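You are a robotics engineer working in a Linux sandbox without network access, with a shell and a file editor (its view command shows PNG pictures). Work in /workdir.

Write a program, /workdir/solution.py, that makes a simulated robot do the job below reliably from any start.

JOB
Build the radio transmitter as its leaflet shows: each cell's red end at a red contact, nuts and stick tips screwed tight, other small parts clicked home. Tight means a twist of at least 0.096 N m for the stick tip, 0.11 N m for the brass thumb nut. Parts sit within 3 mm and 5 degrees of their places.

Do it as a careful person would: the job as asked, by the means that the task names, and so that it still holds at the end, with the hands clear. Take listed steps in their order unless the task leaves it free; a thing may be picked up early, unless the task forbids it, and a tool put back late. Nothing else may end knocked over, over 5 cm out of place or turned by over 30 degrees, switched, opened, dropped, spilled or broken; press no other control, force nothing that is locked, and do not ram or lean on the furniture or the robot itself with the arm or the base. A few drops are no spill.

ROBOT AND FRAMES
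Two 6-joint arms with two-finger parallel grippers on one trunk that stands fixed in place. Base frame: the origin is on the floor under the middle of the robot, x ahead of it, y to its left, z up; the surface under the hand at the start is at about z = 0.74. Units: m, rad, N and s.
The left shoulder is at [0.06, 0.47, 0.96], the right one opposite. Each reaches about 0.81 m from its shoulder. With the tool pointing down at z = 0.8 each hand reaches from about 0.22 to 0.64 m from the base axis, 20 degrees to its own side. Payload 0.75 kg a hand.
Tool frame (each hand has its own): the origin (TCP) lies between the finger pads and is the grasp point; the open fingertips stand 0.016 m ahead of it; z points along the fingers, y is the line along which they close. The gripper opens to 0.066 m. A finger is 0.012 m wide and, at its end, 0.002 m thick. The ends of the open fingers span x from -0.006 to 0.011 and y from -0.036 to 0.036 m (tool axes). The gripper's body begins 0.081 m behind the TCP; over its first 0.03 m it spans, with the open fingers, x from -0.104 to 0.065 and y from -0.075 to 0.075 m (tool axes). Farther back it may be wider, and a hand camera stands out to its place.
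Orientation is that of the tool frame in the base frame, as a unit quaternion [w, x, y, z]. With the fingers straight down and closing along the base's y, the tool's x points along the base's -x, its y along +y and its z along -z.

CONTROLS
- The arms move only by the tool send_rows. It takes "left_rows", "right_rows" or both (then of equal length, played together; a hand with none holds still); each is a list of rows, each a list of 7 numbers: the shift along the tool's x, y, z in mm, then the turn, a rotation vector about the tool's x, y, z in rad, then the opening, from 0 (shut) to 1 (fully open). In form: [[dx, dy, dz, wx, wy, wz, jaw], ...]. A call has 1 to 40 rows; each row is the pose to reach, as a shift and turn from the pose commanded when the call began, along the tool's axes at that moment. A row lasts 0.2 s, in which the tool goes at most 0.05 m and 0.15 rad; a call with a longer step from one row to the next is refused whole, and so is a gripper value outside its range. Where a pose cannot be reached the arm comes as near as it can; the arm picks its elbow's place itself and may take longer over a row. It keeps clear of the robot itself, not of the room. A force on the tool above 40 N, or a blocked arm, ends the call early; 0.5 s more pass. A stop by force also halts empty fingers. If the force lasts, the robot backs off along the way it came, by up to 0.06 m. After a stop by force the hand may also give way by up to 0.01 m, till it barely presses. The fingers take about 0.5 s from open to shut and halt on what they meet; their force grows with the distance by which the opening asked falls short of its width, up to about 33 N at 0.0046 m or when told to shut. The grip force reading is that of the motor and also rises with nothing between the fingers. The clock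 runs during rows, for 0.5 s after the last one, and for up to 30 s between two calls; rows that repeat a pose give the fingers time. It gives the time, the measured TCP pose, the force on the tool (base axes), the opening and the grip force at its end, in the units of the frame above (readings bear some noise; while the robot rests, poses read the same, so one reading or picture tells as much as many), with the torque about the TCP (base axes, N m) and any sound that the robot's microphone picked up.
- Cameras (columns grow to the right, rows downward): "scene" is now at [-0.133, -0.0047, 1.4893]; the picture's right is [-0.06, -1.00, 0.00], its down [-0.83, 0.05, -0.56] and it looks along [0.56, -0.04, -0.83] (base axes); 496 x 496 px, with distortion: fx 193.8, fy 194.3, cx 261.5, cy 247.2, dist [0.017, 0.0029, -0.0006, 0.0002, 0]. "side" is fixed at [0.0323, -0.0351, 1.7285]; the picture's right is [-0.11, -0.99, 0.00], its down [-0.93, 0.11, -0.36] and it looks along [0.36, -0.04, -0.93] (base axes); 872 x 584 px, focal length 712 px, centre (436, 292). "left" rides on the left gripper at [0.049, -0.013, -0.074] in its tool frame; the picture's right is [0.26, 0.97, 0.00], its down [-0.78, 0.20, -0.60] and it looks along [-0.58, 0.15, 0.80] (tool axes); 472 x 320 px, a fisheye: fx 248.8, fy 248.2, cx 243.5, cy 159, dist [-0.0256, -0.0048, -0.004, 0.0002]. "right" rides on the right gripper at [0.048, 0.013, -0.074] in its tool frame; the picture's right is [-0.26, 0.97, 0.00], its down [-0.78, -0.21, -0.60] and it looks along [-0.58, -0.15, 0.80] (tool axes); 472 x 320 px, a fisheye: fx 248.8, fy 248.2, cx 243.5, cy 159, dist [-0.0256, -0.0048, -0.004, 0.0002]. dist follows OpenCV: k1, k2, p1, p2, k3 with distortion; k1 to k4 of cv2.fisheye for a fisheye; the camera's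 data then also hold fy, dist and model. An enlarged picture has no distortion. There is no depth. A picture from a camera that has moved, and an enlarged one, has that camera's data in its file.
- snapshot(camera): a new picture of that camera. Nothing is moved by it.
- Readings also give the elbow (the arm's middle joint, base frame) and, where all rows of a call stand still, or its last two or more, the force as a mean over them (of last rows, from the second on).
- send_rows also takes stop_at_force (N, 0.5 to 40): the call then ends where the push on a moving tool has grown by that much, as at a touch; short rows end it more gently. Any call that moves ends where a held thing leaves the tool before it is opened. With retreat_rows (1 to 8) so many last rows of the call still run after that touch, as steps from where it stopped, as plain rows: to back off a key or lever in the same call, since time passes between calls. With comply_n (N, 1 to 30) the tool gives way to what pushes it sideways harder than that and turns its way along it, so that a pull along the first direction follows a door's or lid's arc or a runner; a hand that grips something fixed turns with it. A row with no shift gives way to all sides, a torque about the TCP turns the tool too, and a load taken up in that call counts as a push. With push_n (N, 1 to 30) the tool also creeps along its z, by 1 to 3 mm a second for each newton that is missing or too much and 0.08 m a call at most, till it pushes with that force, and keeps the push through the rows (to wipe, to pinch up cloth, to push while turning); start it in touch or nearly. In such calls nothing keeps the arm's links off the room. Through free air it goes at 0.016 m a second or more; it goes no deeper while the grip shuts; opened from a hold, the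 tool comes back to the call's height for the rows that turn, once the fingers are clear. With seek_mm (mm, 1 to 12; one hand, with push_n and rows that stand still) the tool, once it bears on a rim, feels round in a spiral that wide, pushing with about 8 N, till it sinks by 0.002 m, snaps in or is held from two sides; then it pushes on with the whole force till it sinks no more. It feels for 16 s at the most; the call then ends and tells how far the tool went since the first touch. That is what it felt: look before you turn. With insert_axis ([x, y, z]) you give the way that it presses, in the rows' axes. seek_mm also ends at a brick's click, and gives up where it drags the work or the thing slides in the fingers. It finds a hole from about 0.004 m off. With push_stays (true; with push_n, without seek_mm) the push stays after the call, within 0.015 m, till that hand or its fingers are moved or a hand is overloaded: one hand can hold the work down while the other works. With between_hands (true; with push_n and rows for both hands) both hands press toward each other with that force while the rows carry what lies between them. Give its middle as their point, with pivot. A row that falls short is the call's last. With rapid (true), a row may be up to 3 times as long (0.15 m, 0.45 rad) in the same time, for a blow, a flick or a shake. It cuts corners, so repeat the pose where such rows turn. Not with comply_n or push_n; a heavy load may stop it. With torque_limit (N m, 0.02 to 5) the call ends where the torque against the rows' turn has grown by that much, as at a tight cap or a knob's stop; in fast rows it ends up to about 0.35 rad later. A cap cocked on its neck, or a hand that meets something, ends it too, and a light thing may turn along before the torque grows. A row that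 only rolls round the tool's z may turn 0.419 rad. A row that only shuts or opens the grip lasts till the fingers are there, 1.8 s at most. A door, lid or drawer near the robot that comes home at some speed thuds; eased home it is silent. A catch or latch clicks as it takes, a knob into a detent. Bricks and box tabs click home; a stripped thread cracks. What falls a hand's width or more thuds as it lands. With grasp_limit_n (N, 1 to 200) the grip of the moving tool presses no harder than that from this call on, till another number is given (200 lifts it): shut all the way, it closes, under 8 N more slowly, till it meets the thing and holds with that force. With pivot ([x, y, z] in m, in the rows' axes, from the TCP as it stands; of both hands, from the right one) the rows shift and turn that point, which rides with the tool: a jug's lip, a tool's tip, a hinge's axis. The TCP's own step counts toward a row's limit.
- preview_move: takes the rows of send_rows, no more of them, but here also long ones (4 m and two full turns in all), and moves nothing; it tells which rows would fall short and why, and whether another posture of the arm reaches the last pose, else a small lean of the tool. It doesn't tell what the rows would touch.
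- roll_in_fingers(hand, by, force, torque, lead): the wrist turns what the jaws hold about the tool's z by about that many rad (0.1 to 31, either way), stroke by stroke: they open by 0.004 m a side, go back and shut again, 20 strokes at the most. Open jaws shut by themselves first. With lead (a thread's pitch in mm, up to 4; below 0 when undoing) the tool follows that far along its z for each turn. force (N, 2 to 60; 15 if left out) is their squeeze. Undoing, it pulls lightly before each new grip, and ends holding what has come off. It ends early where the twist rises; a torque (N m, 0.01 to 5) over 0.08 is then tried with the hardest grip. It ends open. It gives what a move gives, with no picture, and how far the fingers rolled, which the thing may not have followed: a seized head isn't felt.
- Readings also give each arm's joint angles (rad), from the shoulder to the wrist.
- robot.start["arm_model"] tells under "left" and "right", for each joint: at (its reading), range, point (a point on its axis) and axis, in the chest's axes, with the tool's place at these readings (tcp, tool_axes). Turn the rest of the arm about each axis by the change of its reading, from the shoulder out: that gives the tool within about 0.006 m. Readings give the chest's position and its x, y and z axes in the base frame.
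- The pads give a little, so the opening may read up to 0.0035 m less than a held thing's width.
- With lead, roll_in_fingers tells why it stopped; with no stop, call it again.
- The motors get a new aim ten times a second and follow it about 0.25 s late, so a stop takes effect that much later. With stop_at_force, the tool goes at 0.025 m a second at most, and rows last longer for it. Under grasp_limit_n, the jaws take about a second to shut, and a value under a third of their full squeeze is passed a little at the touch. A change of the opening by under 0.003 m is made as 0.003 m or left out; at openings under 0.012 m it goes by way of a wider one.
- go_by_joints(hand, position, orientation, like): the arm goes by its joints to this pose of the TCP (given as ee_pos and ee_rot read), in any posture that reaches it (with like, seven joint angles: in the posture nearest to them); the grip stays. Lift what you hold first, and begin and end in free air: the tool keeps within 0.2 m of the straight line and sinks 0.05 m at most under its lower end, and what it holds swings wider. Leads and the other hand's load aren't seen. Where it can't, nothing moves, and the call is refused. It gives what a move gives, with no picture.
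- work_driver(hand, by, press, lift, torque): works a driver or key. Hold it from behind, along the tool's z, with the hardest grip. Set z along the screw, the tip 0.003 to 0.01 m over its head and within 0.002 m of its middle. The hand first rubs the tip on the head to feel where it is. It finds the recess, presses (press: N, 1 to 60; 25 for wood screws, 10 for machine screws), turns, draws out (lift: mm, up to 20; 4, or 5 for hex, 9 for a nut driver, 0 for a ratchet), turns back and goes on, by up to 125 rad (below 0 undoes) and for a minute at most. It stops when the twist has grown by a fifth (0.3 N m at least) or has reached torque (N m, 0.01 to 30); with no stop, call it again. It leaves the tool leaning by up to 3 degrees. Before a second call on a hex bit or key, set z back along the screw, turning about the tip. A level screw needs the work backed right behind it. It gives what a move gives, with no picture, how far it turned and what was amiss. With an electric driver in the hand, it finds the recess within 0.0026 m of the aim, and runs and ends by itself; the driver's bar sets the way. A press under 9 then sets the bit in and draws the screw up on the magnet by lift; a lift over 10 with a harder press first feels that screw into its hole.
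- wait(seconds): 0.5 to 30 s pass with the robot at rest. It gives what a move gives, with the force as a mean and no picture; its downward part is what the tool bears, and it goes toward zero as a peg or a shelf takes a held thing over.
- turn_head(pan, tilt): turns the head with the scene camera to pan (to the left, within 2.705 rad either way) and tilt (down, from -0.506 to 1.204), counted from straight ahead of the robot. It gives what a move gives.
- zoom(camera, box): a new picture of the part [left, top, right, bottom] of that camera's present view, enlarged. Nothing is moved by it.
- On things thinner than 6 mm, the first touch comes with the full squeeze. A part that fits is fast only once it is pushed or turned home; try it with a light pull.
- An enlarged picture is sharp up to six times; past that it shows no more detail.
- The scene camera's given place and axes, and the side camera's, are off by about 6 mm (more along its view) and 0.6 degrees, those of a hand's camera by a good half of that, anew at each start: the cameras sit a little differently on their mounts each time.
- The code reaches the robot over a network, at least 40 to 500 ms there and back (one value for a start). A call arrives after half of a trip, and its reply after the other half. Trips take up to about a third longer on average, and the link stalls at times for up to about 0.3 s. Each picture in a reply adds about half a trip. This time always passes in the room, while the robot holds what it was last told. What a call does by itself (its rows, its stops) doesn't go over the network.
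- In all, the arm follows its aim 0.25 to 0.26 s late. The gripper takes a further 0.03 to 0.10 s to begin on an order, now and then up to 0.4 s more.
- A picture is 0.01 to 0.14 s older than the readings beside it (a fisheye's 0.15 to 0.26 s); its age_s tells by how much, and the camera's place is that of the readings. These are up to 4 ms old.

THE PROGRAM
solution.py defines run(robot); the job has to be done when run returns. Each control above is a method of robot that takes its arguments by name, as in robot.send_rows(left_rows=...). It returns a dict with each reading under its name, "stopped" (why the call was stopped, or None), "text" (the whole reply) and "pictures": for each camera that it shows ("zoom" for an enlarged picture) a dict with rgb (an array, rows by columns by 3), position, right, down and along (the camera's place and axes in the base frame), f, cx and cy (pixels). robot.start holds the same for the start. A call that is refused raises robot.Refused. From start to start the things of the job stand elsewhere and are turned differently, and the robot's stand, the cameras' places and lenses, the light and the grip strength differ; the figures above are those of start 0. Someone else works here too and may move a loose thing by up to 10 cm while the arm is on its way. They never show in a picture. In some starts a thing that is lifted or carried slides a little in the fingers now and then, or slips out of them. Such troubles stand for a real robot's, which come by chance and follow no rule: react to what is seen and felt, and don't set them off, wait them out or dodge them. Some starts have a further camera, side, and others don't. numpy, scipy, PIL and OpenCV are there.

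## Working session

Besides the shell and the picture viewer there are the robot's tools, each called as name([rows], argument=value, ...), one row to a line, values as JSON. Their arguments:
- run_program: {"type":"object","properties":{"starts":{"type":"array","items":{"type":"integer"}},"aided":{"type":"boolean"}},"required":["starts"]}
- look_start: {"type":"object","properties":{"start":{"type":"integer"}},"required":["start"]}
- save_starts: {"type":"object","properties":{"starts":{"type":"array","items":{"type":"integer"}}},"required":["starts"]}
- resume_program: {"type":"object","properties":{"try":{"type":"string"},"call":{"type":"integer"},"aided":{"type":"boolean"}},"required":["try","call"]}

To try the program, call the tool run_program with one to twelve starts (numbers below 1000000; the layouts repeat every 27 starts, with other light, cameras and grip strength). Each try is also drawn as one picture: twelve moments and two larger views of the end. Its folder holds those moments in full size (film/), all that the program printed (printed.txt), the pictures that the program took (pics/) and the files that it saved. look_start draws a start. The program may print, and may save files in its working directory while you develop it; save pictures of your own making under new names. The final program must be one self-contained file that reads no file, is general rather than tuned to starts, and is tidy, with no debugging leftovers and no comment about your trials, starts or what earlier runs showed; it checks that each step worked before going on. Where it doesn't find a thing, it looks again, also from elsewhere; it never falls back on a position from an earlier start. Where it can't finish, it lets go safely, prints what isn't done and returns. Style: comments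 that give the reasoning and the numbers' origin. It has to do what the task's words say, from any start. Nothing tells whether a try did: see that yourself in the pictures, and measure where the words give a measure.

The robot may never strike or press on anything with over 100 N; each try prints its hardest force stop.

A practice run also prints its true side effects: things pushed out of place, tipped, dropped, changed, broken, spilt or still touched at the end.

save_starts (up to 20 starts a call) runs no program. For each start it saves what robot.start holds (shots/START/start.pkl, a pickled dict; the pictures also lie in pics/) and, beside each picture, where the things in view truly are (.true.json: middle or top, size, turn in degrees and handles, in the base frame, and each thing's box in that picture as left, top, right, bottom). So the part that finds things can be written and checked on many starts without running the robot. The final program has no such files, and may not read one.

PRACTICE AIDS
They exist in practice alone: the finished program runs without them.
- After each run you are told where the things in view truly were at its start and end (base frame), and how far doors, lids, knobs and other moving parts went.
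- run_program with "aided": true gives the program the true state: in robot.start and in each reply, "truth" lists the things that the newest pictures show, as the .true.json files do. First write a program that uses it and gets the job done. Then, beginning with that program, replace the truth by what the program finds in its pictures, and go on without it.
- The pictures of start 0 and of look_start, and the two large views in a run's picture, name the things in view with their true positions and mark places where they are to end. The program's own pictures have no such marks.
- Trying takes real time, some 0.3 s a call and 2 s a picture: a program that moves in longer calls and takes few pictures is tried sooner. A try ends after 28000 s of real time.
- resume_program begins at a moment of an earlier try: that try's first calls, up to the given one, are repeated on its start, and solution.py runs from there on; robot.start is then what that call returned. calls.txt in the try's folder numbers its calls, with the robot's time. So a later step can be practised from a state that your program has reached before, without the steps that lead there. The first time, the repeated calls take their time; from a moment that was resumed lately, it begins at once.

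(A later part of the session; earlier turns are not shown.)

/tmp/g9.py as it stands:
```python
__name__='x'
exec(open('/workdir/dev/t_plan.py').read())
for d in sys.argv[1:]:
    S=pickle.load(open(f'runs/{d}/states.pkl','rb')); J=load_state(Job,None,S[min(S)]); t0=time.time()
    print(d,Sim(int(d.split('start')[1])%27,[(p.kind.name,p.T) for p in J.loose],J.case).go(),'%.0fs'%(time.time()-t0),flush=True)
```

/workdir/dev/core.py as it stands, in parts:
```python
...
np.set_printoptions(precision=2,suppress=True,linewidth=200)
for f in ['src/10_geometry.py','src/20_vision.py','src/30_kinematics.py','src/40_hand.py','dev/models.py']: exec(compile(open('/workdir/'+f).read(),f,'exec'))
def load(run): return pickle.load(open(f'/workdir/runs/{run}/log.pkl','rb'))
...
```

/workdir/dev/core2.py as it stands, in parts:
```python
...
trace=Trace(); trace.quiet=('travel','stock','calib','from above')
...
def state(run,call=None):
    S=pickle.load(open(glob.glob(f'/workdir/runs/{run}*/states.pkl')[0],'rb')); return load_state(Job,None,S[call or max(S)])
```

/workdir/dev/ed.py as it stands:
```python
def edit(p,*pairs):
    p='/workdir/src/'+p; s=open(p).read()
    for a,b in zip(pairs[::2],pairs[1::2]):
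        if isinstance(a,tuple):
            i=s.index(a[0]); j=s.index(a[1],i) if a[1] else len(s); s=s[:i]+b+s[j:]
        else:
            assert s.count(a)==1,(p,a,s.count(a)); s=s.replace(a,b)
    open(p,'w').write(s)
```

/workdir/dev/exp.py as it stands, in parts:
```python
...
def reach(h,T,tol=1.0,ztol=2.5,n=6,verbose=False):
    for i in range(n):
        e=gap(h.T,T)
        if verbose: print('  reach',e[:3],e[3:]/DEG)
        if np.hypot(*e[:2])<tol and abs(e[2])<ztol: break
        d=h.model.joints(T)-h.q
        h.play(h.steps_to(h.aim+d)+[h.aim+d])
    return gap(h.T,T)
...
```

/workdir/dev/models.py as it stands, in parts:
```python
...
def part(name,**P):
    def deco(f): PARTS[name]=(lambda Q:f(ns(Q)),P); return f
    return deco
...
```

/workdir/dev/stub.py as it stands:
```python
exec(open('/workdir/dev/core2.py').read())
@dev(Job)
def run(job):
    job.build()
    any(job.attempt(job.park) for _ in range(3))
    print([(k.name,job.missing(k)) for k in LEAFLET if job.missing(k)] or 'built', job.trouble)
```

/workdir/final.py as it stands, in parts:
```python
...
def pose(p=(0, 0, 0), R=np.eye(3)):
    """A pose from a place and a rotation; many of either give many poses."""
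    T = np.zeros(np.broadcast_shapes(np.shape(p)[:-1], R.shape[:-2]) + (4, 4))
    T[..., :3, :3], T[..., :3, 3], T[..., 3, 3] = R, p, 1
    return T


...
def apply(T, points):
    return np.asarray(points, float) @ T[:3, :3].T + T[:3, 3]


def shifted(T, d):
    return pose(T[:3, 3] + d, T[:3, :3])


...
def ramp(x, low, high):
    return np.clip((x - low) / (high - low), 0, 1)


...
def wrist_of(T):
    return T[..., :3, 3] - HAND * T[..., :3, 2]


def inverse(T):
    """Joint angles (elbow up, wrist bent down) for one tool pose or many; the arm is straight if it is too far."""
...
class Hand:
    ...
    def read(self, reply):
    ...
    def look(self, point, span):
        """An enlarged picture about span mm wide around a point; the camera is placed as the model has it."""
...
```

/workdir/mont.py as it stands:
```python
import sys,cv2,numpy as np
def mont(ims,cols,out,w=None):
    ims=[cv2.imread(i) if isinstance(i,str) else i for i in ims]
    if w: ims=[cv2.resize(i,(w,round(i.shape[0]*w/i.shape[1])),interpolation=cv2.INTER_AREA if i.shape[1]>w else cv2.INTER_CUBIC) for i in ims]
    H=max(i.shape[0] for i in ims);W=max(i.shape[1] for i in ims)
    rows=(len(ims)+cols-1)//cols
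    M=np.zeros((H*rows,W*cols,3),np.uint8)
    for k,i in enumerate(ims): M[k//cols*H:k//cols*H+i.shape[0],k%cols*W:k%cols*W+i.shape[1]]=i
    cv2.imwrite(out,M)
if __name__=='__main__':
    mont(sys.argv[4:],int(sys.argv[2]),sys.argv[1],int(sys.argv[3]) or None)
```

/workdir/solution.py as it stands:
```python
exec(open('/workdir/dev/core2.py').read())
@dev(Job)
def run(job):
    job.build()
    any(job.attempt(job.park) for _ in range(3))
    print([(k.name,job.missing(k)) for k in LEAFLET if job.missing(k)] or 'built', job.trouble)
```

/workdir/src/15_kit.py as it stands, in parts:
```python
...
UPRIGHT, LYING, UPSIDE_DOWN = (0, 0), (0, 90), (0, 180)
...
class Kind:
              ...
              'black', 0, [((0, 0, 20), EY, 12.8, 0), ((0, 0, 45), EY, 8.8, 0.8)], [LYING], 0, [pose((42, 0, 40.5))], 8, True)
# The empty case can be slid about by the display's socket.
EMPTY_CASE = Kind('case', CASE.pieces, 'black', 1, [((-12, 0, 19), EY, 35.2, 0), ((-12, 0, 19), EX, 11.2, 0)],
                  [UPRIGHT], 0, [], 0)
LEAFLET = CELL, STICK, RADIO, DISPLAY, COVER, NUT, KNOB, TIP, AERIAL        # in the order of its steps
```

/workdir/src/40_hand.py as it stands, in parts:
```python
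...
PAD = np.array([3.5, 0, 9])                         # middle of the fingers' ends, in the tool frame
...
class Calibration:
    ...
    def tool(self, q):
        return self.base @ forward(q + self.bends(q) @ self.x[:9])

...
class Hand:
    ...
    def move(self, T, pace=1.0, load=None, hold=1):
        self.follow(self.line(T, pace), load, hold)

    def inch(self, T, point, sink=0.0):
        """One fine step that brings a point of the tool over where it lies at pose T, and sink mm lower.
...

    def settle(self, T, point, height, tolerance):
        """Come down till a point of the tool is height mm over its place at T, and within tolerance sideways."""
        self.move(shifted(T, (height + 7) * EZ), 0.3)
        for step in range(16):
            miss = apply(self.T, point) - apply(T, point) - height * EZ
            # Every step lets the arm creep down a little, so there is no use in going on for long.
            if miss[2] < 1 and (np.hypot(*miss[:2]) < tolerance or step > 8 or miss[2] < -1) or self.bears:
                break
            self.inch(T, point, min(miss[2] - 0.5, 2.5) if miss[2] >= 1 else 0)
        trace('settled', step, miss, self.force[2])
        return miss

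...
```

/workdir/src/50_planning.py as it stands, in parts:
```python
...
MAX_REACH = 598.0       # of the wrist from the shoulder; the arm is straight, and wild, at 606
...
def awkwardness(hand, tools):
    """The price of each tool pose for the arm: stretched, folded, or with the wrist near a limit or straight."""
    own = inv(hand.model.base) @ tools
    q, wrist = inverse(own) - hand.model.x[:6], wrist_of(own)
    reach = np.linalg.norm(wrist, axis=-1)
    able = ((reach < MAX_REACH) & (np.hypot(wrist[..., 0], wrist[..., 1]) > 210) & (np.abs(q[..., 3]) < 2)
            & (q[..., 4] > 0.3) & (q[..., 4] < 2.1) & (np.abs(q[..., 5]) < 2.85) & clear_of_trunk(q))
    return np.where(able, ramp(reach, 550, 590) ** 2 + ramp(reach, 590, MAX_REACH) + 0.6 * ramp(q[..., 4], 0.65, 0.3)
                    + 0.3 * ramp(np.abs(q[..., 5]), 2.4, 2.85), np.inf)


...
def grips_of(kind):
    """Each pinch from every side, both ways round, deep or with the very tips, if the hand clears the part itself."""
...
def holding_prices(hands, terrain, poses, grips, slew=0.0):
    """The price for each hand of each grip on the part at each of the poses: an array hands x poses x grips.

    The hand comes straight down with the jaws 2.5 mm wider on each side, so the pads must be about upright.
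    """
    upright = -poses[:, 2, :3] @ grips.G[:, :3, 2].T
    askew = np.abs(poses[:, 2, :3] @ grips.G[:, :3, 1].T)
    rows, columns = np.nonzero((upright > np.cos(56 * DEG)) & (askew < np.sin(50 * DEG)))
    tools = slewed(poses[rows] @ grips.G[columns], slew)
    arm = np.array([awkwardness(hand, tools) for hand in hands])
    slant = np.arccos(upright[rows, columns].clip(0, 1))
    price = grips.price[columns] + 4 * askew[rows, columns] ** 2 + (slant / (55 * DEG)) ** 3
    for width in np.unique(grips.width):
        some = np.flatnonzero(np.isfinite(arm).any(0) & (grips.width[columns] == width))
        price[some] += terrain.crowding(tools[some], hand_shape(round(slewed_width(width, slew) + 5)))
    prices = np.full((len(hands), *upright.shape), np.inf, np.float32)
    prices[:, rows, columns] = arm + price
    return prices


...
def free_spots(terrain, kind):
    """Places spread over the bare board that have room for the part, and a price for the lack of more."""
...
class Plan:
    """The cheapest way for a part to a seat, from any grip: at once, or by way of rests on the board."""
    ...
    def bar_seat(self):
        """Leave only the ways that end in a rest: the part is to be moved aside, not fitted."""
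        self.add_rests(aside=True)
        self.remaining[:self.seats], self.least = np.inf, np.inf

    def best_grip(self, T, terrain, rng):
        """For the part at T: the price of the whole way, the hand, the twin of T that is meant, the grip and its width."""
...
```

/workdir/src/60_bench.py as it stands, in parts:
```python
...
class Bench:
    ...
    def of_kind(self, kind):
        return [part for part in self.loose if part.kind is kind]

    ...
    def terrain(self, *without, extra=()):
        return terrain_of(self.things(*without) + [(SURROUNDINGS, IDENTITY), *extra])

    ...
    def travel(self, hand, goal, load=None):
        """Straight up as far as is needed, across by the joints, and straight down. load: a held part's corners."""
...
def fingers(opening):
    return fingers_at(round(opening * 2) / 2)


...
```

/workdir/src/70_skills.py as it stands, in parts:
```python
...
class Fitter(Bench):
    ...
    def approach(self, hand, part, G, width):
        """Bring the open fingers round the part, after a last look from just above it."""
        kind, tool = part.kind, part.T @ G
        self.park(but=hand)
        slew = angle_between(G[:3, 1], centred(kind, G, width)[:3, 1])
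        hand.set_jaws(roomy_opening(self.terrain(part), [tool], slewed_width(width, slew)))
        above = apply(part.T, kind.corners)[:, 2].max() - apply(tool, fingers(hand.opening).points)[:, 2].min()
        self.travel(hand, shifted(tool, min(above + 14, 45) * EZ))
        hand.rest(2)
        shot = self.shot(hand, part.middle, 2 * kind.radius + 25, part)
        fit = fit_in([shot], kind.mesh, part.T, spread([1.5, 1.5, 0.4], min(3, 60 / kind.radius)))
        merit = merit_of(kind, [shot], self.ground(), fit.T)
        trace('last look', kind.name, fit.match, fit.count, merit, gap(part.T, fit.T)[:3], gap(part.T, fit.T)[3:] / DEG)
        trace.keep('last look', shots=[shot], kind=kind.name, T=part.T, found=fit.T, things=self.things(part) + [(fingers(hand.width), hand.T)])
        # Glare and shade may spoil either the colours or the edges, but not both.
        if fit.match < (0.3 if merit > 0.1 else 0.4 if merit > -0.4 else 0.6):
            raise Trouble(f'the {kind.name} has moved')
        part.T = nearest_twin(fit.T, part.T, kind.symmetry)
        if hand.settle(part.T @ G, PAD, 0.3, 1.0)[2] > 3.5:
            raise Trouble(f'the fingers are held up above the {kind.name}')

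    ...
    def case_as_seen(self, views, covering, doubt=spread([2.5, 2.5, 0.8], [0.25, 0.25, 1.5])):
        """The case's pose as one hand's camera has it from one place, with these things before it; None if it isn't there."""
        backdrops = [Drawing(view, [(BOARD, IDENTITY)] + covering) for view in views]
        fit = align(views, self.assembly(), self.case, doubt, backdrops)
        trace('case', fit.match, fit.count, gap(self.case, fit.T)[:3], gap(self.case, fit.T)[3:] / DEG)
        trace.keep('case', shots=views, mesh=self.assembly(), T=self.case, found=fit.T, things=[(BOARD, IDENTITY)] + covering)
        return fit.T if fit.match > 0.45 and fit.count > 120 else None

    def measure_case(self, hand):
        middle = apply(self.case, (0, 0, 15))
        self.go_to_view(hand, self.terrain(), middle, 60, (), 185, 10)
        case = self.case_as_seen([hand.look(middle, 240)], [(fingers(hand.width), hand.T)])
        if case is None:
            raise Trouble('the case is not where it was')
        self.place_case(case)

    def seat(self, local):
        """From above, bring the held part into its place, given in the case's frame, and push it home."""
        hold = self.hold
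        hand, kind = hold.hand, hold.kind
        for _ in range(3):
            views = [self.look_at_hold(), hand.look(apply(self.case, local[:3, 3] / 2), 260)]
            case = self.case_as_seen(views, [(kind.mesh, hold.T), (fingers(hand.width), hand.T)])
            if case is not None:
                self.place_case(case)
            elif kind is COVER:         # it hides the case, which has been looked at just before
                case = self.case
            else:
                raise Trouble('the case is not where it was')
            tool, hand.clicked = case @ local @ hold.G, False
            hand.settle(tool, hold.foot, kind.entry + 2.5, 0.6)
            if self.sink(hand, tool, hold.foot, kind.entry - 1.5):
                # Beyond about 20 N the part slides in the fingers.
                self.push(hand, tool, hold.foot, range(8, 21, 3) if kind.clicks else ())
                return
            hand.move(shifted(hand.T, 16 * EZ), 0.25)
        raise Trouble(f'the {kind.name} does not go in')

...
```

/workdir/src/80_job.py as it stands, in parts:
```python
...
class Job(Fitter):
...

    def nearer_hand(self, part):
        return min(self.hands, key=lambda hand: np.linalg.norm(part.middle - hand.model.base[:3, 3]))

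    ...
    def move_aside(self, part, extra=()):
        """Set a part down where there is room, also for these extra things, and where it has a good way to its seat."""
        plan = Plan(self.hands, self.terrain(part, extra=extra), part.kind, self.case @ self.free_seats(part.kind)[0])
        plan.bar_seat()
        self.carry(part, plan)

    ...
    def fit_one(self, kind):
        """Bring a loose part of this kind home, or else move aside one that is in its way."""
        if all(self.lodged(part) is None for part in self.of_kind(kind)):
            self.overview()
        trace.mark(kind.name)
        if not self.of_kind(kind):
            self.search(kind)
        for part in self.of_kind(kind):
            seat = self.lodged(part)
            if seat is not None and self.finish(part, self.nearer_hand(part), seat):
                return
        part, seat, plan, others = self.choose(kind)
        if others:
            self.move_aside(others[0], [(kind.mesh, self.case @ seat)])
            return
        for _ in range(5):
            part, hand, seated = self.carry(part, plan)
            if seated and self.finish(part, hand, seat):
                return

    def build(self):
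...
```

```bash
cd /workdir; python3 - <<'E'
exec(open('dev/ed.py').read())
edit('80_job.py',
"""        if kind is COVER:
            self.measure_case(hand)
""","""        if kind is COVER and not self.hides_case(part):
            self.measure_case(hand)
""",
"""    def nearer_hand(self, part):""","""    def hides_case(self, part):
        \"\"\"Whether this is the cover and it lies on the case; beside it, their middles are at least 132 mm apart.\"\"\"
        return part.kind is COVER and np.hypot(*(part.middle - self.case[:3, 3])[:2]) < 130

    def nearer_hand(self, part):""",
"""        for _ in range(5):
            part, hand, seated""","""        for _ in range(5):
            if self.hides_case(part):       # which may have moved under it, and has to be seen first
                self.move_aside(part)
                return
            part, hand, seated""")
edit('70_skills.py',
"""        case = self.case_as_seen([hand.look(middle, 240)], [(fingers(hand.width), hand.T)])
""","""        covering = [(part.kind.mesh, part.T) for part in self.loose] + [(fingers(hand.width), hand.T)]
        case = self.case_as_seen([hand.look(middle, 240)], covering)
""")
E
cat > /tmp/h2.py <<'E'
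exec(open('/workdir/dev/core2.py').read())
import re
for d in sorted(glob.glob('runs/04[1-5]_*')):
    if not os.path.exists(d+'/states.pkl'): continue
    cs=[int(l.split()[0]) for l in open(d+'/trace.txt') if '== state cover' in l]
    if not cs: continue
    J=state(d[5:],cs[-1]); 
    if not J.of_kind(COVER): continue
    p=J.of_kind(COVER)[0]; p.T=J.case@pose((-5,2,16))
    plan=Plan(J.hands,J.terrain(p),COVER,J.case@COVER.seats[0]); d0=plan.best_grip(p.T,J.terrain(p),J.rng)[0]; plan.bar_seat()
    r=plan.best_grip(p.T,J.terrain(p),J.rng); fin=np.isfinite(plan.remaining)
    print(d[5:],int(d.split('start')[1])%27,'%.1f %.1f'%(d0,r[0]),r[1].side,len(free_spots(J.terrain(p),COVER)[0]),end=' | ')
E
python3 /tmp/h2.py; grep -h -B3 -A1 "sink" runs/04[1-5]_*/trace.txt | grep -A1 "in hand cover" | grep " case " | awk '{printf "%s/%s ",$3,$4}'
```

```text
041_start114 6 0.7 3.5 left 2 | 041_start116 8 0.4 4.0 left 3 | 041_start117 9 0.6 3.4 left 4 | 041_start142 7 0.3 3.3 left 3 | 041_start148 13 0.8 4.4 left 4 | 041_start151 16 0.8 3.6 left 3 | 042_start118 10 0.7 4.1 left 3 | 042_start119 11 0.6 3.7 left 4 | 042_start122 14 0.5 3.8 left 4 | 042_start123 15 0.4 3.5 left 4 | 042_start125 17 0.6 3.4 left 3 | 042_start127 19 0.6 3.5 left 3 | 043_start128 20 0.6 4.0 left 3 | 043_start130 22 0.6 3.0 right 4 | 043_start131 23 0.6 3.8 left 4 | 043_start133 25 0.5 3.5 left 3 | 043_start150 15 0.5 3.4 left 3 | 043_start152 17 0.6 3.5 left 3 | 045_start135 0 0.5 3.4 left 3 | 045_start136 1 0.5 3.8 left 2 | 045_start140 5 0.5 3.4 left 3 | 045_start160 25 0.5 3.7 left 4 | 045_start165 3 2.6 7.1 left 2 | 045_start175 13 0.6 4.2 left 4 | 0.00/0 0.00/0 0.00/0 0.00/0 0.00/0 0.00/0 0.00/0 0.00/0 0.00/0 0.00/0 0.00/0 0.00/0 0.00/0 0.00/0 0.00/0 0.00/0 0.00/0 0.00/0 0.00/0 0.00/0 0.00/0 0.00/0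 0.00/0 
```

```bash
cd /workdir; sed "s/@dev(Job)/@dev(Job, resume=('045_start140',659))/; s/    job.build()/    for k in (COVER,):\n        for _ in range(8):\n            if job.missing(k): job.attempt(job.fit_one,k)/" dev/stub.py > solution.py; python3 dev/sum.py 045 | awk '/^#/||/!!/||/rim/||/</||/slid/' | grep -v "not where it was" | cut -c1-230
```

```text
# 045_start135
184 cell: L1.8 rest <stopped in row 11 left hand@208> !!208 the left arm was stopped: stopped in row 11 left hand : the held thing left the tool; the commanded pose is now the measured one@play;
218 cell: !!225 the cell is not where it seemed to be@measure;
509 modul: R2.9 rest slid@543 rest m3 R1.0 17N [0.3 0.6 0°]
623 displ: R3.1 !!641 the fingers are held up above the display@approach;
650 displ: R2.9 !!670 the grip on the display is 10 mm wide not 24@grip;
681 displ: m3 R5.1 !!696 the fingers are held up above the display@approach;
705 displ: m3 R5.2 rest m3 m4 R2.6 slid@828 rest m3 R2.5 slid@869 rest R0.2 17N [0.1 0.5 2°]
2578 aeria: R1.0 !!2601 the aerial has slipped@look_at_hold;
# 045_start136
458 modul: R4.0 slid@479 rest R2.7 20N [0.1 0.4 0°]
# 045_start140
115 cell: L1.1 slid@139 14N [0.3 0.5 1°]
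184 cell: L1.7 rest R0.6 rim1 11N [0.8 0.1 1°]
501 displ: R0.3 rim1 14N [0.0 0.2 1°]
576 cover: L1.4 <heard: thud@602> <stopped in row 5 left hand@602> !!602 the left arm was stopped: stopped in row 5 left hand : the held thing left the tool; the commanded pose is now the measured one@play;
612 cover: L1.0 slid@647 <stopped in row 1 left hand@650> !!650 the left arm was stopped: stopped in row 1 left hand : the held thing left the tool; the commanded pose is now the measured one@play;
# 045_start160
451 modul: R4.8 rest slid@484 rest R2.8 rest R1.1 14N [0.1 0.5 0°]
1633 knob: L0.8 <heard: thud@1655> <stopped in row 4 left hand@1655> !!1655 the left arm was stopped: stopped in row 4 left hand : the held thing left the tool; the commanded pose is now the measured one@play;
1665 knob: L4.7 slid@1685 rest L2.5 14N [0.5 0.5 0°]
# 045_start165
!!129 the right arm was stopped: out of reach@play; !!147 the right arm was stopped: out of reach@play;
243 cell: L3.1 rest <stopped in row 2 left hand@264> !!264 the left arm was stopped: stopped in row 2 left hand : the held thing left the tool; the commanded pose is now the measured one@play;
549 modul: m3 m4 !!568 the radio module is not where it seemed to be@measure;
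# 045_start175
696 displ: m3 !!708 the display is not where it seemed to be@measure;
717 displ: L1.5 rest slid@750 rest m3 R0.4 rim1 14N [0.1 -0.2 0°]
2207 tip: R7.0 slid@2229 rest L3.1 [0.3 1.8 1°] str15/35° tw95:0.13 [0.1 -0.1 1°]
```

resume_program(try="045_start140", call=659)

```text
start 140: the program ran to its end; ended at 1156 s after 135 calls; force stops 0; side effects: none; picture: runs/046_start140/film.png
truly, at the start (base frame, m): stick unit middle [0.367, -0.138, 0.776], turned -87.0 degrees; stick unit middle [0.593, -0.294, 0.776], turned 115.0 degrees; transmitter cover middle [0.51, 0.185, 0.773], turned 0.0 degrees; lithium cell middle [0.322, 0.115, 0.757], turned -3.0 degrees; stick tip middle [0.421, -0.141, 0.755], turned 28.0 degrees; trim knob middle [0.31, 0.069, 0.756], turned 84.0 degrees; brass thumb nut middle [0.308, -0.27, 0.754], turned 20.0 degrees; lithium cell middle [0.36, 0.195, 0.757], turned 90.0 degrees; stick tip middle [0.288, -0.205, 0.755], turned -176.0 degrees; trim knob middle [0.31, -0.141, 0.756], turned 174.0 degrees; brass thumb nut middle [0.473, -0.247, 0.754], turned 21.0 degrees; display module middle [0.293, -0.039, 0.757], turned 89.0 degrees; radio module middle [0.534, -0.201, 0.76], turned -3.0 degrees; transmitter aerial middle [0.435, -0.275, 0.794], turned -90.0 degrees; grey project board middle [0.455, -0.02, 0.75], turned -90.0 degrees; transmitter case middle [0.485, -0.02, 0.773], turned -90.0 degrees
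truly, at the end (base frame, m): stick unit middle [0.487, 0.032, 0.782], turned -89.0 degrees; stick unit middle [0.489, -0.072, 0.782], turned -89.0 degrees; transmitter cover middle [0.482, -0.021, 0.779], turned -89.0 degrees; lithium cell middle [0.437, 0.02, 0.766], turned -90.0 degrees; stick tip middle [0.421, -0.143, 0.754], turned -64.0 degrees; trim knob middle [0.31, 0.069, 0.756], turned 84.0 degrees; brass thumb nut middle [0.308, -0.27, 0.754], turned 20.0 degrees; lithium cell middle [0.438, -0.062, 0.766], turned -89.0 degrees; stick tip middle [0.288, -0.207, 0.754], turned -89.0 degrees; trim knob middle [0.31, -0.141, 0.756], turned 174.0 degrees; brass thumb nut middle [0.473, -0.247, 0.754], turned 21.0 degrees; display module middle [0.47, -0.021, 0.774], turned -89.0 degrees; radio module middle [0.524, -0.02, 0.776], turned 91.0 degrees; transmitter aerial middle [0.435, -0.275, 0.794], turned -90.0 degrees; dusting brush middle [0.34, 0.465, 0.783], turned -90.0 degrees; alcohol bottle middle [0.445, 0.47, 0.788], turned -90.0 degrees
[('thumb nut', 2), ('trim knob', 2), ('stick tip', 2), ('aerial', 1)] None
calls 794 real 70 s
```

```bash
cd /workdir; grep -v "sink\|settled" runs/046_start140/trace.txt | cut -c1-130 | awk '{print}' | head -24; awk '$1>=623 && $1<=760' runs/045_start135/trace.txt | cut -c1-150 | grep -v overview; awk '$1>=100 && $1<=175' runs/045_start165/trace.txt | cut -c1-220
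```

```text
 662 overview case 0.24 [-0.07 -0.17  0.   -0.    0.    0.01]
 662 == state cover 4s
 662 options [(0.6, [-9, 2, 41], 0, 0)]
 669 measure cover 2 1.57 1.57 [-9.41  1.58 41.4 ] [-0.13  0.    0.99]
 669 grip 3.15 left [-3.06  3.43 72.96] [ 0.13 -0.42 -0.9 ] 22.00
 676 last look cover 0.90 700 0.16 [-0.07  0.11 -0.27] [0.1  0.12 0.01]
 681 gripped 21.30 22.00
 684 in hand cover 0.77 0.75 621 [-0.49  0.23  0.2  -0.    0.16 -0.05]
 684 release 2.87 False [  0. 210.   0.] [0. 0. 1.] [ 0.36  0.21 -0.91]
 690 in hand cover 0.81 0.80 631 [-0.04 -0.53 -0.01  0.11 -0.08 -0.07]
 703 overview case 0.79 [-0.23 -0.07  0.03  0.   -0.    0.  ]
 703 == state cover 26s
 703 options [(1.0, [0, 211, 25], 0, 0)]
 707 case 0.79 700 [-0.18  0.07 -0.5 ] [-0.02  0.01 -0.06]
 716 measure cover 2 1.68 1.68 [  0.36 211.01  25.02] [0. 0. 1.]
 716 grip 1.03 left [-12.79 215.65  51.02] [ 0.5   0.28 -0.82] 22.00
 723 last look cover 0.95 565 0.58 [-0.24  0.55 -0.47] [-0.03 -0.15 -0.06]
 729 gripped 21.30 22.00
 732 in hand cover 0.89 0.89 611 [-0.93 -0.17  0.11  0.05 -0.1  -0.29]
 732 release 0.68 True [-2.9  -0.19  5.5 ] [0. 0. 1.] [ 0.01 -0.57 -0.82]
 739 in hand cover 0.93 0.94 606 [-0.03 -0.04  2.42 -0.08  0.25  0.09]
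 739 release 0.70 True [-2.9  -0.19  5.5 ] [0. 0. 1.] [ 0.   -0.57 -0.82]
 744 in hand cover 0.95 0.95 607 [-0.09 -0.02  0.05  0.02 -0.06  0.01]
 746 in hand cover 0.96 0.95 606 [ 0.02 -0.02 -0.01  0.01 -0.02 -0.  ]
 623 == state display 422s
 623 options [(0.3, [-217, -105, 3], 0, 0)]
 633 measure display 2 1.26 0.52 [-212.43 -110.01    5.95] [-0.49  0.55  0.68]
 633 grip 3.12 right [-214.17  -97.93   18.02] [ 0.17 -0.68 -0.71] 23.60
 640 last look display 0.96 323 0.09 [-0.98 -0.07  0.29] [-1.01  0.61 -1.37]
 641 settled 0 [-0.99  2.71  9.63] 5.20
 641 !! TROUBLE Trouble the fingers are held up above the display @ approach:79 < take:91 < carry:132 < fit_one:201
 650 == state display 443s
 650 options [(3.1, [-213, -110, 6], 0, 0)]
 657 measure display 2 1.17 1.17 [-212.29 -111.02    6.13] [-0.48  0.55  0.68]
 657 grip 2.91 right [-213.82  -98.87   18.13] [ 0.16 -0.69 -0.71] 23.60
 663 last look display 0.94 308 0.18 [-0.64 -0.02  0.39] [-1.    0.1  -1.15]
 668 settled 4 [ 0.39  0.33 -0.79] 0.70
 670 gripped 9.70 23.60
 670 !! TROUBLE Trouble the grip on the display is 10 mm wide, not 24 @ grip:88 < take:92 < carry:132 < fit_one:201
 681 == state display 471s
 681 options [(3.7, [-215, -121, 12], 0, 0)]
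 688 measure display 2 1.03 1.03 [-213.   -119.89    7.54] [-0.46  0.88 -0.12]
 691 measure display 3 0.97 0.97 [-212.51 -120.17    7.64] [-0.44  0.88 -0.16]
 691 grip 5.13 right [-213.14 -122.24   14.82] [-0.04  0.47 -0.88] 41.60
 695 last look display 0.69 364 0.04 [-0.02  0.73  0.22] [ 0.24  1.1  -0.08]
 696 settled 0 [-3.12  6.37 12.56] 9.60
 696 !! TROUBLE Trouble the fingers are held up above the display @ approach:79 < take:91 < carry:132 < fit_one:201
 705 == state display 494s
 748 options [(0.5, [-213, -110, 2], 0, 0)]
 758 measure display 2 1.03 1.23 [-210.43 -120.28    8.77] [-0.58  0.82 -0.04]
 115 overview case 0.87 [ 0.08  0.01  0.04  0.   -0.   -0.  ]
 118 overview case 0.88 [ 0.08  0.02  0.04  0.   -0.   -0.  ]
 118 case places inf [3.2 3.  3.6 2.8 2.4 2.4 2.6 2.2]
 122 case 0.74 700 [-0.03  0.2  -0.17] [ 0.06 -0.03  0.02]
 129 !! TROUBLE Trouble the right arm was stopped: out of reach @ play:186 < inch:232 < settle:242 < slide_case:182
 136 case places inf [3.2 3.  3.6 2.8 2.4 2.4 2.6 2.2]
 140 case 0.78 700 [-0.58 -0.08 -0.14] [ 0.05 -0.03 -0.06]
 147 !! TROUBLE Trouble the right arm was stopped: out of reach @ play:186 < inch:232 < settle:242 < slide_case:182
 154 case places inf [3.2 3.  3.6 2.8 2.4 2.4 2.6 2.2]
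 157 case 0.81 700 [-0.5 -0.3  0.1] [ 0.   -0.02 -0.09]
 164 settled 4 [-0.36 -1.45 -1.79] 0.30
 165 gripped 10.80 11.20
 175 overview case 0.87 [-0.14 -0.01  0.06  0.   -0.   -0.01]
 175 == state cell 188s
 175 options [(2.0, [-159, 273, 12], 73, 0), (3.2, [-159, 273, 12], -9, 0), (2.1, [-173, 149, 9], 73, 0), (3.1, [-173, 149, 9], -9, 0)]
```

```bash
cd /workdir; python3 dev/see.py 045_start135 300 4 631 637 658 664 692 720 >/dev/null; python3 -c "
from PIL import Image; print(Image.open('/tmp/m.png').size)"; cat dev/see.py | head -20
```

```text
(1280, 420)
# see.py run out.png width cols call[:tag] ...  overlays of kept fits
exec(open('/workdir/dev/core2.py').read())
K=kept(sys.argv[1]); ims=[]; W=int(sys.argv[2])
for a in sys.argv[4:]:
    c,_,tag=a.partition(':')
    for k in K:
        if k['call']==int(c) and k['tag'].startswith(tag):
            if 'view' in k: ims.append(overlay(k['view'],k['things'][1:],scale=1)); continue
            mesh=k['mesh'] if 'mesh' in k else KINDS[k['kind']].mesh
            for v in k['shots']:
                im=overlay(v,[(mesh,k['found'])],Drawing(v,k['things']),scale=1 if W<=v.size[0] else 2); cv2.putText(im,'%d %s'%(k['call'],k['tag']),(5,25),0,0.8,(255,255,0),2); ims.append(im)
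mont(ims,int(sys.argv[3]),'/tmp/m.png',W)Traceback (most recent call last):
  File "/workdir/dev/see.py", line 12, in <module>
    mont(ims,int(sys.argv[3]),'/tmp/m.png',W)
    ~~~~^^^^^^^^^^^^^^^^^^^^^^^^^^^^^^^^^^^^^
  File "/workdir/mont.py", line 5, in mont
    H=max(i.shape[0] for i in ims);W=max(i.shape[1] for i in ims)
ValueError: max() iterable argument is empty
```

```bash
cd /workdir; cat > /tmp/h3.py <<'E'
exec(open('/workdir/dev/core2.py').read())
J=state('045_start165',175); J.case=IDENTITY
def show(kind):
    g=grips_of(kind); pr=holding_prices(J.hands,J.terrain(),J.case[None],g)[:,0]
    for k in np.argsort(pr.ravel())[:4]:
        s,i=np.unravel_index(k,pr.shape); h=J.hands[s]; own=inv(h.model.base)@g.G[i]
        print('%.2f'%pr[s,i],h.side,g.width[i],apply(g.G[i],PAD).round(),g.G[i][:3,2].round(2),'reach %.0f'%np.linalg.norm(wrist_of(own)),(inverse(own)-h.model.x[:6]).round(2))
    print()
show(EMPTY_CASE)
P=EMPTY_CASE.pinches
for extra in ([((-12,y,19),EX,11.2,0.1) for y in (-12,12)], [((-44,0,17),EY,15.45,0.1),((-44,0,17),EX,17.5,0.1)], [((-44,y,17),EX,17.5,0.1) for y in (-75.6,75.6,-6.4,6.4)]):
    show(Kind('case', CASE.pieces, 'black', 1, P+extra,[UPRIGHT],0,[],0))
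E
python3 /tmp/h3.py; grep -l "out of reach" runs/0[34]*/trace.txt; python3 dev/see.py 045_start135 300 4 633 640 663 691 695 >/dev/null
```

```text
3.43 right 11.2 [-12.  -3.  22.] [ 0.    0.71 -0.71] reach 595 [0.53 1.26 0.57 0.79 1.02 1.66]
4.00 right 11.2 [-12.  -1.  20.] [ 0.    0.71 -0.71] reach 596 [0.53 1.28 0.55 0.79 1.03 1.67]
inf left 35.2 [-12.   0.  21.] [ 0.  0. -1.] reach 709 [-0.78  1.35  0.19  0.03  1.56 -0.8 ]
inf left 35.2 [-12.   0.  23.] [ 0.  0. -1.] reach 709 [-0.78  1.35  0.19  0.03  1.57 -0.8 ]

3.21 right 11.2 [-12. -13.  21.] [ 0.    0.64 -0.77] reach 596 [0.53 1.25 0.55 0.68 1.06 1.74]
3.36 right 11.2 [-12. -15.  22.] [ 0.    0.64 -0.77] reach 595 [0.53 1.24 0.57 0.68 1.06 1.73]
3.43 right 11.2 [-12.  -3.  22.] [ 0.    0.71 -0.71] reach 595 [0.53 1.26 0.57 0.79 1.02 1.66]
3.65 right 11.2 [-12. -15.  22.] [ 0.    0.71 -0.71] reach 592 [ 0.52  1.22  0.63  0.8   1.02 -1.51]

1.94 right 17.5 [-44.  -1.  19.] [ 0.    0.57 -0.82] reach 586 [ 0.61  1.15  0.71  0.59  1.   -1.32]
2.00 right 17.5 [-44.  -2.  21.] [ 0.    0.57 -0.82] reach 582 [0.6  1.13 0.76 0.6  0.98 1.79]
2.13 right 17.5 [-44.  -2.  21.] [ 0.    0.57 -0.82] reach 585 [ 0.61  1.14  0.72  0.59  1.   -1.33]
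2.14 right 17.5 [-44.  -3.  20.] [ 0.    0.64 -0.77] reach 577 [ 0.58  1.12  0.81  0.73  0.93 -1.46]

1.65 right 17.5 [-44. -79.  20.] [ 0.    0.71 -0.71] reach 534 [ 0.44  0.96  1.18  0.97  0.89 -1.84]
1.85 right 17.5 [-44. -79.  20.] [ 0.    0.77 -0.64] reach 530 [ 0.42  0.98  1.21  1.1   0.9  -1.96]
1.98 right 17.5 [-44.   4.  20.] [ 0.    0.64 -0.77] reach 578 [0.59 1.13 0.8  0.73 0.93 1.68]
2.44 right 17.5 [-44.   3.  20.] [ 0.    0.71 -0.71] reach 572 [0.57 1.12 0.87 0.87 0.89 1.55]

runs/038_start108/trace.txt
runs/045_start165/trace.txt
```

View /tmp/m.png

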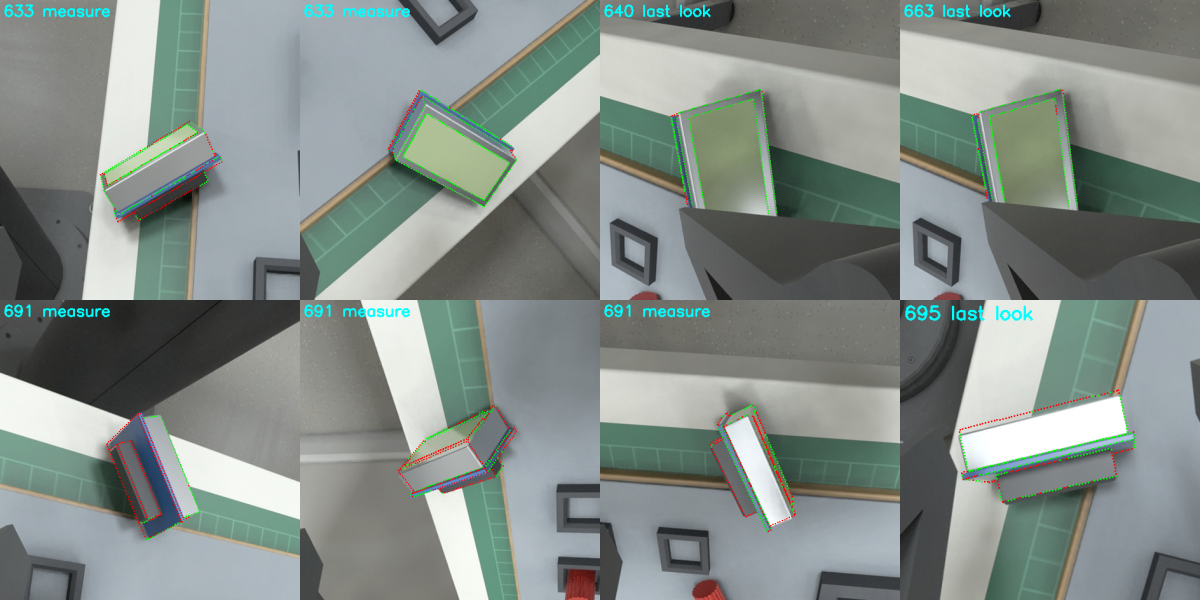

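```bash
cd /workdir; python3 - <<'E'
import pickle
L=pickle.load(open('runs/045_start165/log.pkl','rb'))['log']
print(type(L[128]), L[128].keys() if isinstance(L[128],dict) else len(L[128]))
for k in (124,125,126,127,128,145,146):
    e=L[k]; s=str(e)
    import re
    print(k+1, re.findall(r"right_joint angles: \[[^\]]*\]",s)[:1], re.findall(r"[^\\']*out of reach[^\\']*",s)[:1], re.findall(r"right_rows': \[\[[^\]]*\]",s)[:1] if k==128 else '')
E
sed -n '127,129p' runs/045_start165/calls.txt | cut -c1-400
```

```text
<class 'dict'> dict_keys(['name', 'k', 'r'])
125 ['right_joint angles: [0.534, 1.192, 0.0, 0.609, 0.757, 1.04, 1.581]'] [] 
126 ['right_joint angles: [0.529, 1.203, 0.0, 0.595, 0.778, 1.051, 1.691]'] [] 
127 ['right_joint angles: [0.529, 1.23, 0.0, 0.6, 0.798, 1.016, 1.649]'] [] 
128 ['right_joint angles: [0.529, 1.23, 0.0, 0.627, 0.799, 1.002, 1.644]'] [] 
129 ['right_joint angles: [0.529, 1.23, 0.0, 0.627, 0.799, 1.002, 1.644]'] ['nright hand out of reach, approached as far as the arm can: row 1 (row 1: joint 2 at its end (1 is at the shoulder); short by 0.005 m and 0.0 rad)'] ["right_rows': [[0.021525468228105638, 0.522142505722627, 3.5007565982275537, -0.010328760218205002, 0.0003221820791788792, -0.0007055261239419622, 0.2909090909090909]"]
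146 ['right_joint angles: [0.531, 1.232, 0.0, 0.613, 0.796, 1.005, 1.649]'] [] 
147 ['right_joint angles: [0.531, 1.232, 0.0, 0.613, 0.796, 1.005, 1.649]'] ['nright hand out of reach, approached as far as the arm can: row 1 (row 1: joint 2 at its end (1 is at the shoulder); short by 0.004 m and 0.0 rad)'] 
127 276.9 s send_rows
128 278.1 s send_rows
129 279.1 s send_rows
```

```bash
cd /workdir; python3 - <<'E'
import pickle,glob,re,numpy as np
S=pickle.load(open('shots/0/start.pkl','rb')); m=S['arm_model']['right']
print([(j['range']) for j in (m['joints'] if 'joints' in m else m)] if not isinstance(m,dict) or 'joints' in m else m.keys())
for d in sorted(glob.glob('runs/04[15]_*/log.pkl'))[::2]+['runs/045_start165/log.pkl']:
    L=pickle.load(open(d,'rb'))['log']; q=[]
    for e in L:
        r=e['r']
        for s in('left','right'):
            if isinstance(r,dict) and s+'_joint angles' in r: q.append(r[s+'_joint angles'])
    q=np.array(q); print(d[5:17],q.min(0)[[0,1,3]],q.max(0)[[0,1,3]],(q[:,1]>1.18).sum())
E
```

```text
dict_keys(['at', 'range', 'point', 'axis', 'slides', 'tcp', 'tool_axes'])
041_start114 [-0.031 -0.262  0.569] [1.496 1.054 2.416] 0
041_start117 [ 0.103 -0.264  0.609] [1.374 1.084 2.21 ] 0
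041_start148 [ 0.028 -0.267  0.513] [1.391 1.175 2.463] 0
045_start135 [-0.016 -0.26   0.682] [1.4   1.045 2.433] 0
045_start140 [-0.031 -0.258  0.721] [1.278 1.054 2.025] 0
045_start165 [-0.017 -0.26   0.489] [1.26  1.234 2.075] 21
045_start165 [-0.017 -0.26   0.489] [1.26  1.234 2.075] 21
```

```bash
cd /workdir; python3 - <<'E'
import pickle,glob,re,numpy as np
for n in (0,3):
    S=pickle.load(open(f'shots/{n}/start.pkl','rb'))
    for s in('left','right'): print(s,S['arm_model'][s]['range'])
E
```

```text
left [[-3.05433, 3.05433], [-1.81514, 1.22173], [0.0, 0.0], [0.03491, 3.10669], [-3.05433, 3.05433], [-1.8326, 2.19911], [-3.05433, 3.05433]]
right [[-3.05433, 3.05433], [-1.81514, 1.22173], [0.0, 0.0], [0.03491, 3.10669], [-3.05433, 3.05433], [-1.8326, 2.19911], [-3.05433, 3.05433]]
left [[-3.05433, 3.05433], [-1.81514, 1.22173], [0.0, 0.0], [0.03491, 3.10669], [-3.05433, 3.05433], [-1.8326, 2.19911], [-3.05433, 3.05433]]
right [[-3.05433, 3.05433], [-1.81514, 1.22173], [0.0, 0.0], [0.03491, 3.10669], [-3.05433, 3.05433], [-1.8326, 2.19911], [-3.05433, 3.05433]]
```

```bash
cd /workdir; python3 - <<'E'
exec(open('dev/ed.py').read())
edit('50_planning.py',
"""    able = ((reach < MAX_REACH) & (np.hypot(wrist[..., 0], wrist[..., 1]) > 210) & (np.abs(q[..., 3]) < 2)
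""","""    # The arm model ends the shoulder's range at 1.22 rad, the wrist's pitch at 2.2 and its roll at 3.05.
    able = ((reach < MAX_REACH) & (np.hypot(wrist[..., 0], wrist[..., 1]) > 210) & (q[..., 1] < 1.21) & (np.abs(q[..., 3]) < 2)
""",
"+ 0.3 * ramp(np.abs(q[..., 5]), 2.4, 2.85), np.inf)","+ 0.5 * ramp(q[..., 1], 1.17, 1.21) + 0.3 * ramp(np.abs(q[..., 5]), 2.4, 2.85), np.inf)")
edit('15_kit.py',
"# The empty case can be slid about by the display's socket.","# The empty case can be slid about by the display's socket or, if that is too far, by a wall between the cells' bays.",
"((-12, 0, 19), EX, 11.2, 0)],\n                  [UPRIGHT], 0, [], 0)","((-12, 0, 19), EX, 11.2, 0)]\n                  + [((-44, y, 17), EX, 17.5, 0.5) for y in (-6.4, 6.4)], [UPRIGHT], 0, [], 0)")
edit('40_hand.py',
'''    def settle(self, T, point, height, tolerance):
        """Come down till a point of the tool is height mm over its place at T, and within tolerance sideways."""
        self.move(shifted(T, (height + 7) * EZ), 0.3)
        for step in range(16):
            miss = apply(self.T, point) - apply(T, point) - height * EZ
''','''    def settle(self, T, point, height, tolerance, up=EZ):
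        """Come down till a point of the tool is height mm over its place at T, and within tolerance sideways.

        The way down may slant: up is how it runs for each mm of height.
        """
        self.move(shifted(T, (height + 7) * up), 0.3)
        for step in range(16):
            miss = apply(self.T, point) - apply(T, point) - height * up
''',
"""            self.inch(T, point, min(miss[2] - 0.5, 2.5) if miss[2] >= 1 else 0)
""","""            sink = min(miss[2] - 0.5, 2.5) if miss[2] >= 1 else 0
            self.inch(shifted(T, (height + miss[2] - sink) * up), point, sink)
""")
edit('70_skills.py',
"""        self.travel(hand, shifted(tool, min(above + 14, 45) * EZ))
""","""        # Pads that lean come down along their own plane, or the lower one would land on the part.
        up = (EZ - tool[2, 1] * tool[:3, 1]) / (1 - tool[2, 1] ** 2)
        self.travel(hand, shifted(tool, min(above + 14, 45) * up))
""",
"hand.settle(part.T @ G, PAD, 0.3, 1.0)[2] > 3.5","hand.settle(part.T @ G, PAD, 0.3, 1.0, up)[2] > 3.5")
edit('50_planning.py',"    The hand comes straight down with the jaws 2.5 mm wider on each side, so the pads must be about upright.","    The hand comes from above with the jaws 2.5 mm wider on each side, best with the pads upright.")
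E
sed -i 's/^for extra in.*/for extra in ():/' /tmp/h3.py; python3 /tmp/h3.py; python3 /tmp/g9.py 045_start165 045_start175 045_start135 $(ls runs | grep -E "^0(39|4[0-3])_start(129|132|134|156|102|48|53)$") 2>&1 | cut -c1-400
```

```text
2.38 right 17.5 [-44.   4.  20.] [ 0.    0.64 -0.77] reach 578 [0.59 1.13 0.8  0.73 0.93 1.68]
2.84 right 17.5 [-44.   3.  20.] [ 0.    0.71 -0.71] reach 572 [0.57 1.12 0.87 0.87 0.89 1.55]
3.21 right 17.5 [-44.   3.  20.] [ 0.    0.71 -0.71] reach 574 [ 0.57  1.12  0.85  0.86  0.9  -1.57]
3.46 right 17.5 [-44.   3.  20.] [ 0.    0.77 -0.64] reach 568 [ 0.55  1.12  0.9   1.01  0.88 -1.71]

045_start165  |cel L2.2/22° L3.1 R1.9/22° |uni R2.7/39° R4.3 L2.5/29° |mod R5.2 R3.2/35° |dis L5.0 R3.6/35° |cov L4.3/50° |nut R1.0/22° str15/29° R2.4 L1.1/22° str14/29° |kno R2.0/37° R4.7 L2.6/37° |tip R3.2/45° str15/37° R5.2 L3.1/37° str12/37° |aer R2.3/37° 44s
045_start175  |cel L1.1/7° L1.8 R0.8/7° |uni R1.1/30° disL3.0 R3.3 L1.7/25° |mod R3.3 R1.1/25° |dis R0.3/19° |cov L1.6/34° |nut R0.1/7° str21/7° R2.8 L0.6/7° str19/22° |kno R0.8/22° R2.3 L1.2/29° |tip R4.2 R0.3/15° str22/22° R6.5 L3.2 L0.5/22° str17/29° |aer R1.2/29° 80s
045_start135  |cel L1.1/7° L1.8 R0.8/7° |uni R1.5/30° R2.5 L1.6/25° |mod R3.0 R1.1/25° |dis R0.4/20° |cov knoL3.9 L1.6/34° |nut R0.1/7° str21/7° R1.5 L0.7/7° str19/22° |kno R0.8/22° L1.0/29° |tip R0.5/15° str22/22° R4.0 L0.5/22° str17/29° |aer R1.3/29° 66s
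039_start129  |cel R1.6/7° R3.7/30° |uni R1.4/25° R3.3 L1.9/29° |mod R5.9 L3.0 R1.2/25° |dis R0.5/20° |cov L3.1/50° |nut R0.2/7° str22/7° R2.4 L1.0/22° str15/29° |kno R1.1/22° R7.7 L3.3/45° |tip R0.6/14° str23/22° R3.3/44° str15/37° |aer R1.4/22° 50s
<string>:27: RuntimeWarning: invalid value encountered in arccos
Traceback (most recent call last):
  File "/tmp/g9.py", line 5, in <module>
    print(d,Sim(int(d.split('start')[1])%27,[(p.kind.name,p.T) for p in J.loose],J.case).go(),'%.0fs'%(time.time()-t0),flush=True)
            ~~~~~~~~~~~~~~~~~~~~~~~~~~~~~~~~~~~~~~~~~~~~~~~~~~~~~~~~~~~~~~~~~~~~~~~~~~~~~~~^^
  File "<string>", line 40, in go
  File "/workdir/src/80_job.py", line 208, in fit_one
    part, hand, seated = self.carry(part, plan)
                         ~~~~~~~~~~^^^^^^^^^^^^
  File "<string>", line 27, in carry
ValueError: cannot convert float NaN to integer
```

```bash
cd /workdir; sed -n 20,30p dev/t_plan.py | cut -c1-220; sed -i 's/np.arccos(-\([^)]*\))/np.arccos(min(1,-\1))/' dev/t_plan.py; python3 /tmp/g9.py $(ls runs | grep -E "^0(39|4[0-3])_start(132|134|156|102|48|53)$") 2>&1 | cut -c1-400
```

```text
    def overview(s): pass
    def search(s,kind): raise Trouble('unseen')
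    def carry(s,part,plan):
        price,hand,T,G,w=plan.best_grip(part.T,s.terrain(part),s.rng)
        s.txt+=' %s%s%.1f'%(part.kind.name.split()[-1][:3] if plan.least==np.inf else '',hand.side[0].upper(),price)
        if not np.isfinite(price): raise Trouble('no way')
        pr,T,seat=plan.best_release(Hold(hand,part.kind,G,w,None),G)
        if seat: s.txt+='/%d°'%np.degrees(np.arccos(-(T@G)[2,2]))
        elif 0.5<T[2,2]<0.99: T=pose(T[:3,3]*(1,1,0),swing(T[:3,2],EZ)@T[:3,:3])
        part.T=T
        return part,hand,seat
Traceback (most recent call last):
  File "/tmp/g9.py", line 5, in <module>
    print(d,Sim(int(d.split('start')[1])%27,[(p.kind.name,p.T) for p in J.loose],J.case).go(),'%.0fs'%(time.time()-t0),flush=True)
            ~~~~~~~~~~~~~~~~~~~~~~~~~~~~~~~~~~~~~~~~~~~~~~~~~~~~~~~~~~~~~~~~~~~~~~~~~~~~~~~^^
  File "<string>", line 40, in go
  File "/workdir/src/80_job.py", line 208, in fit_one
    part, hand, seated = self.carry(part, plan)
                         ~~~~~~~~~~^^^^^^^^^^^^
  File "<string>", line 27, in carry
ValueError: The truth value of an array with more than one element is ambiguous. Use a.any() or a.all()
```

```bash
cd /workdir; python3 - <<'E'
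s=open('dev/t_plan.py').read()
import re
s=re.sub(r"if seat: s.txt\+=.*","if seat: s.txt+='/%d°'%np.degrees(np.arccos(min(1,-(T@G)[2,2])))",s); open('dev/t_plan.py','w').write(s)
E
python3 /tmp/g9.py $(ls runs | grep -E "^0(39|4[0-3])_start(132|134|156|102|48|53)$") 2>&1 | cut -c1-400; cp dev/stub.py solution.py
```

```text
039_start134  |cel R0.8/0° L1.5/22° |uni R1.4/25° R3.5 L1.4/35° |mod R3.6 L2.5 R0.9/19° |dis R0.1/20° |cov L3.5 L1.7/40° |nut R0.2/0° str28/7° R1.3/22° str16/22° |kno R0.3/14° R3.5 R2.5/45° |tip R0.1/0° str44/0° R4.9 R3.2/45° str18/29° |aer R0.6/15° 56s
040_start132  |cel R1.6/0° L1.8/22° |uni R1.4/25° R3.3 L1.6/35° |mod L3.0 R1.2/25° |dis R0.7/20° |cov L3.0/49° |nut R0.1/7° str21/7° R2.0 L1.1/22° str16/29° |kno R0.6/22° R2.3/37° |tip R0.6/7° str23/22° R3.4 R0.9/30° str15/37° |aer R0.6/22° 38s
040_start156  |cel R1.6/7° L2.4/22° |uni R1.4/25° R3.3 L1.7/35° |mod R5.9 L3.0 R1.2/25° |dis R0.5/20° |cov L3.1/50° |nut R0.2/7° str22/7° R2.4 L1.0/22° str15/29° |kno R0.8/22° R7.7 L2.9/45° |tip R0.6/15° str23/22° R3.4/45° str15/37° |aer R1.6/22° 47s
```

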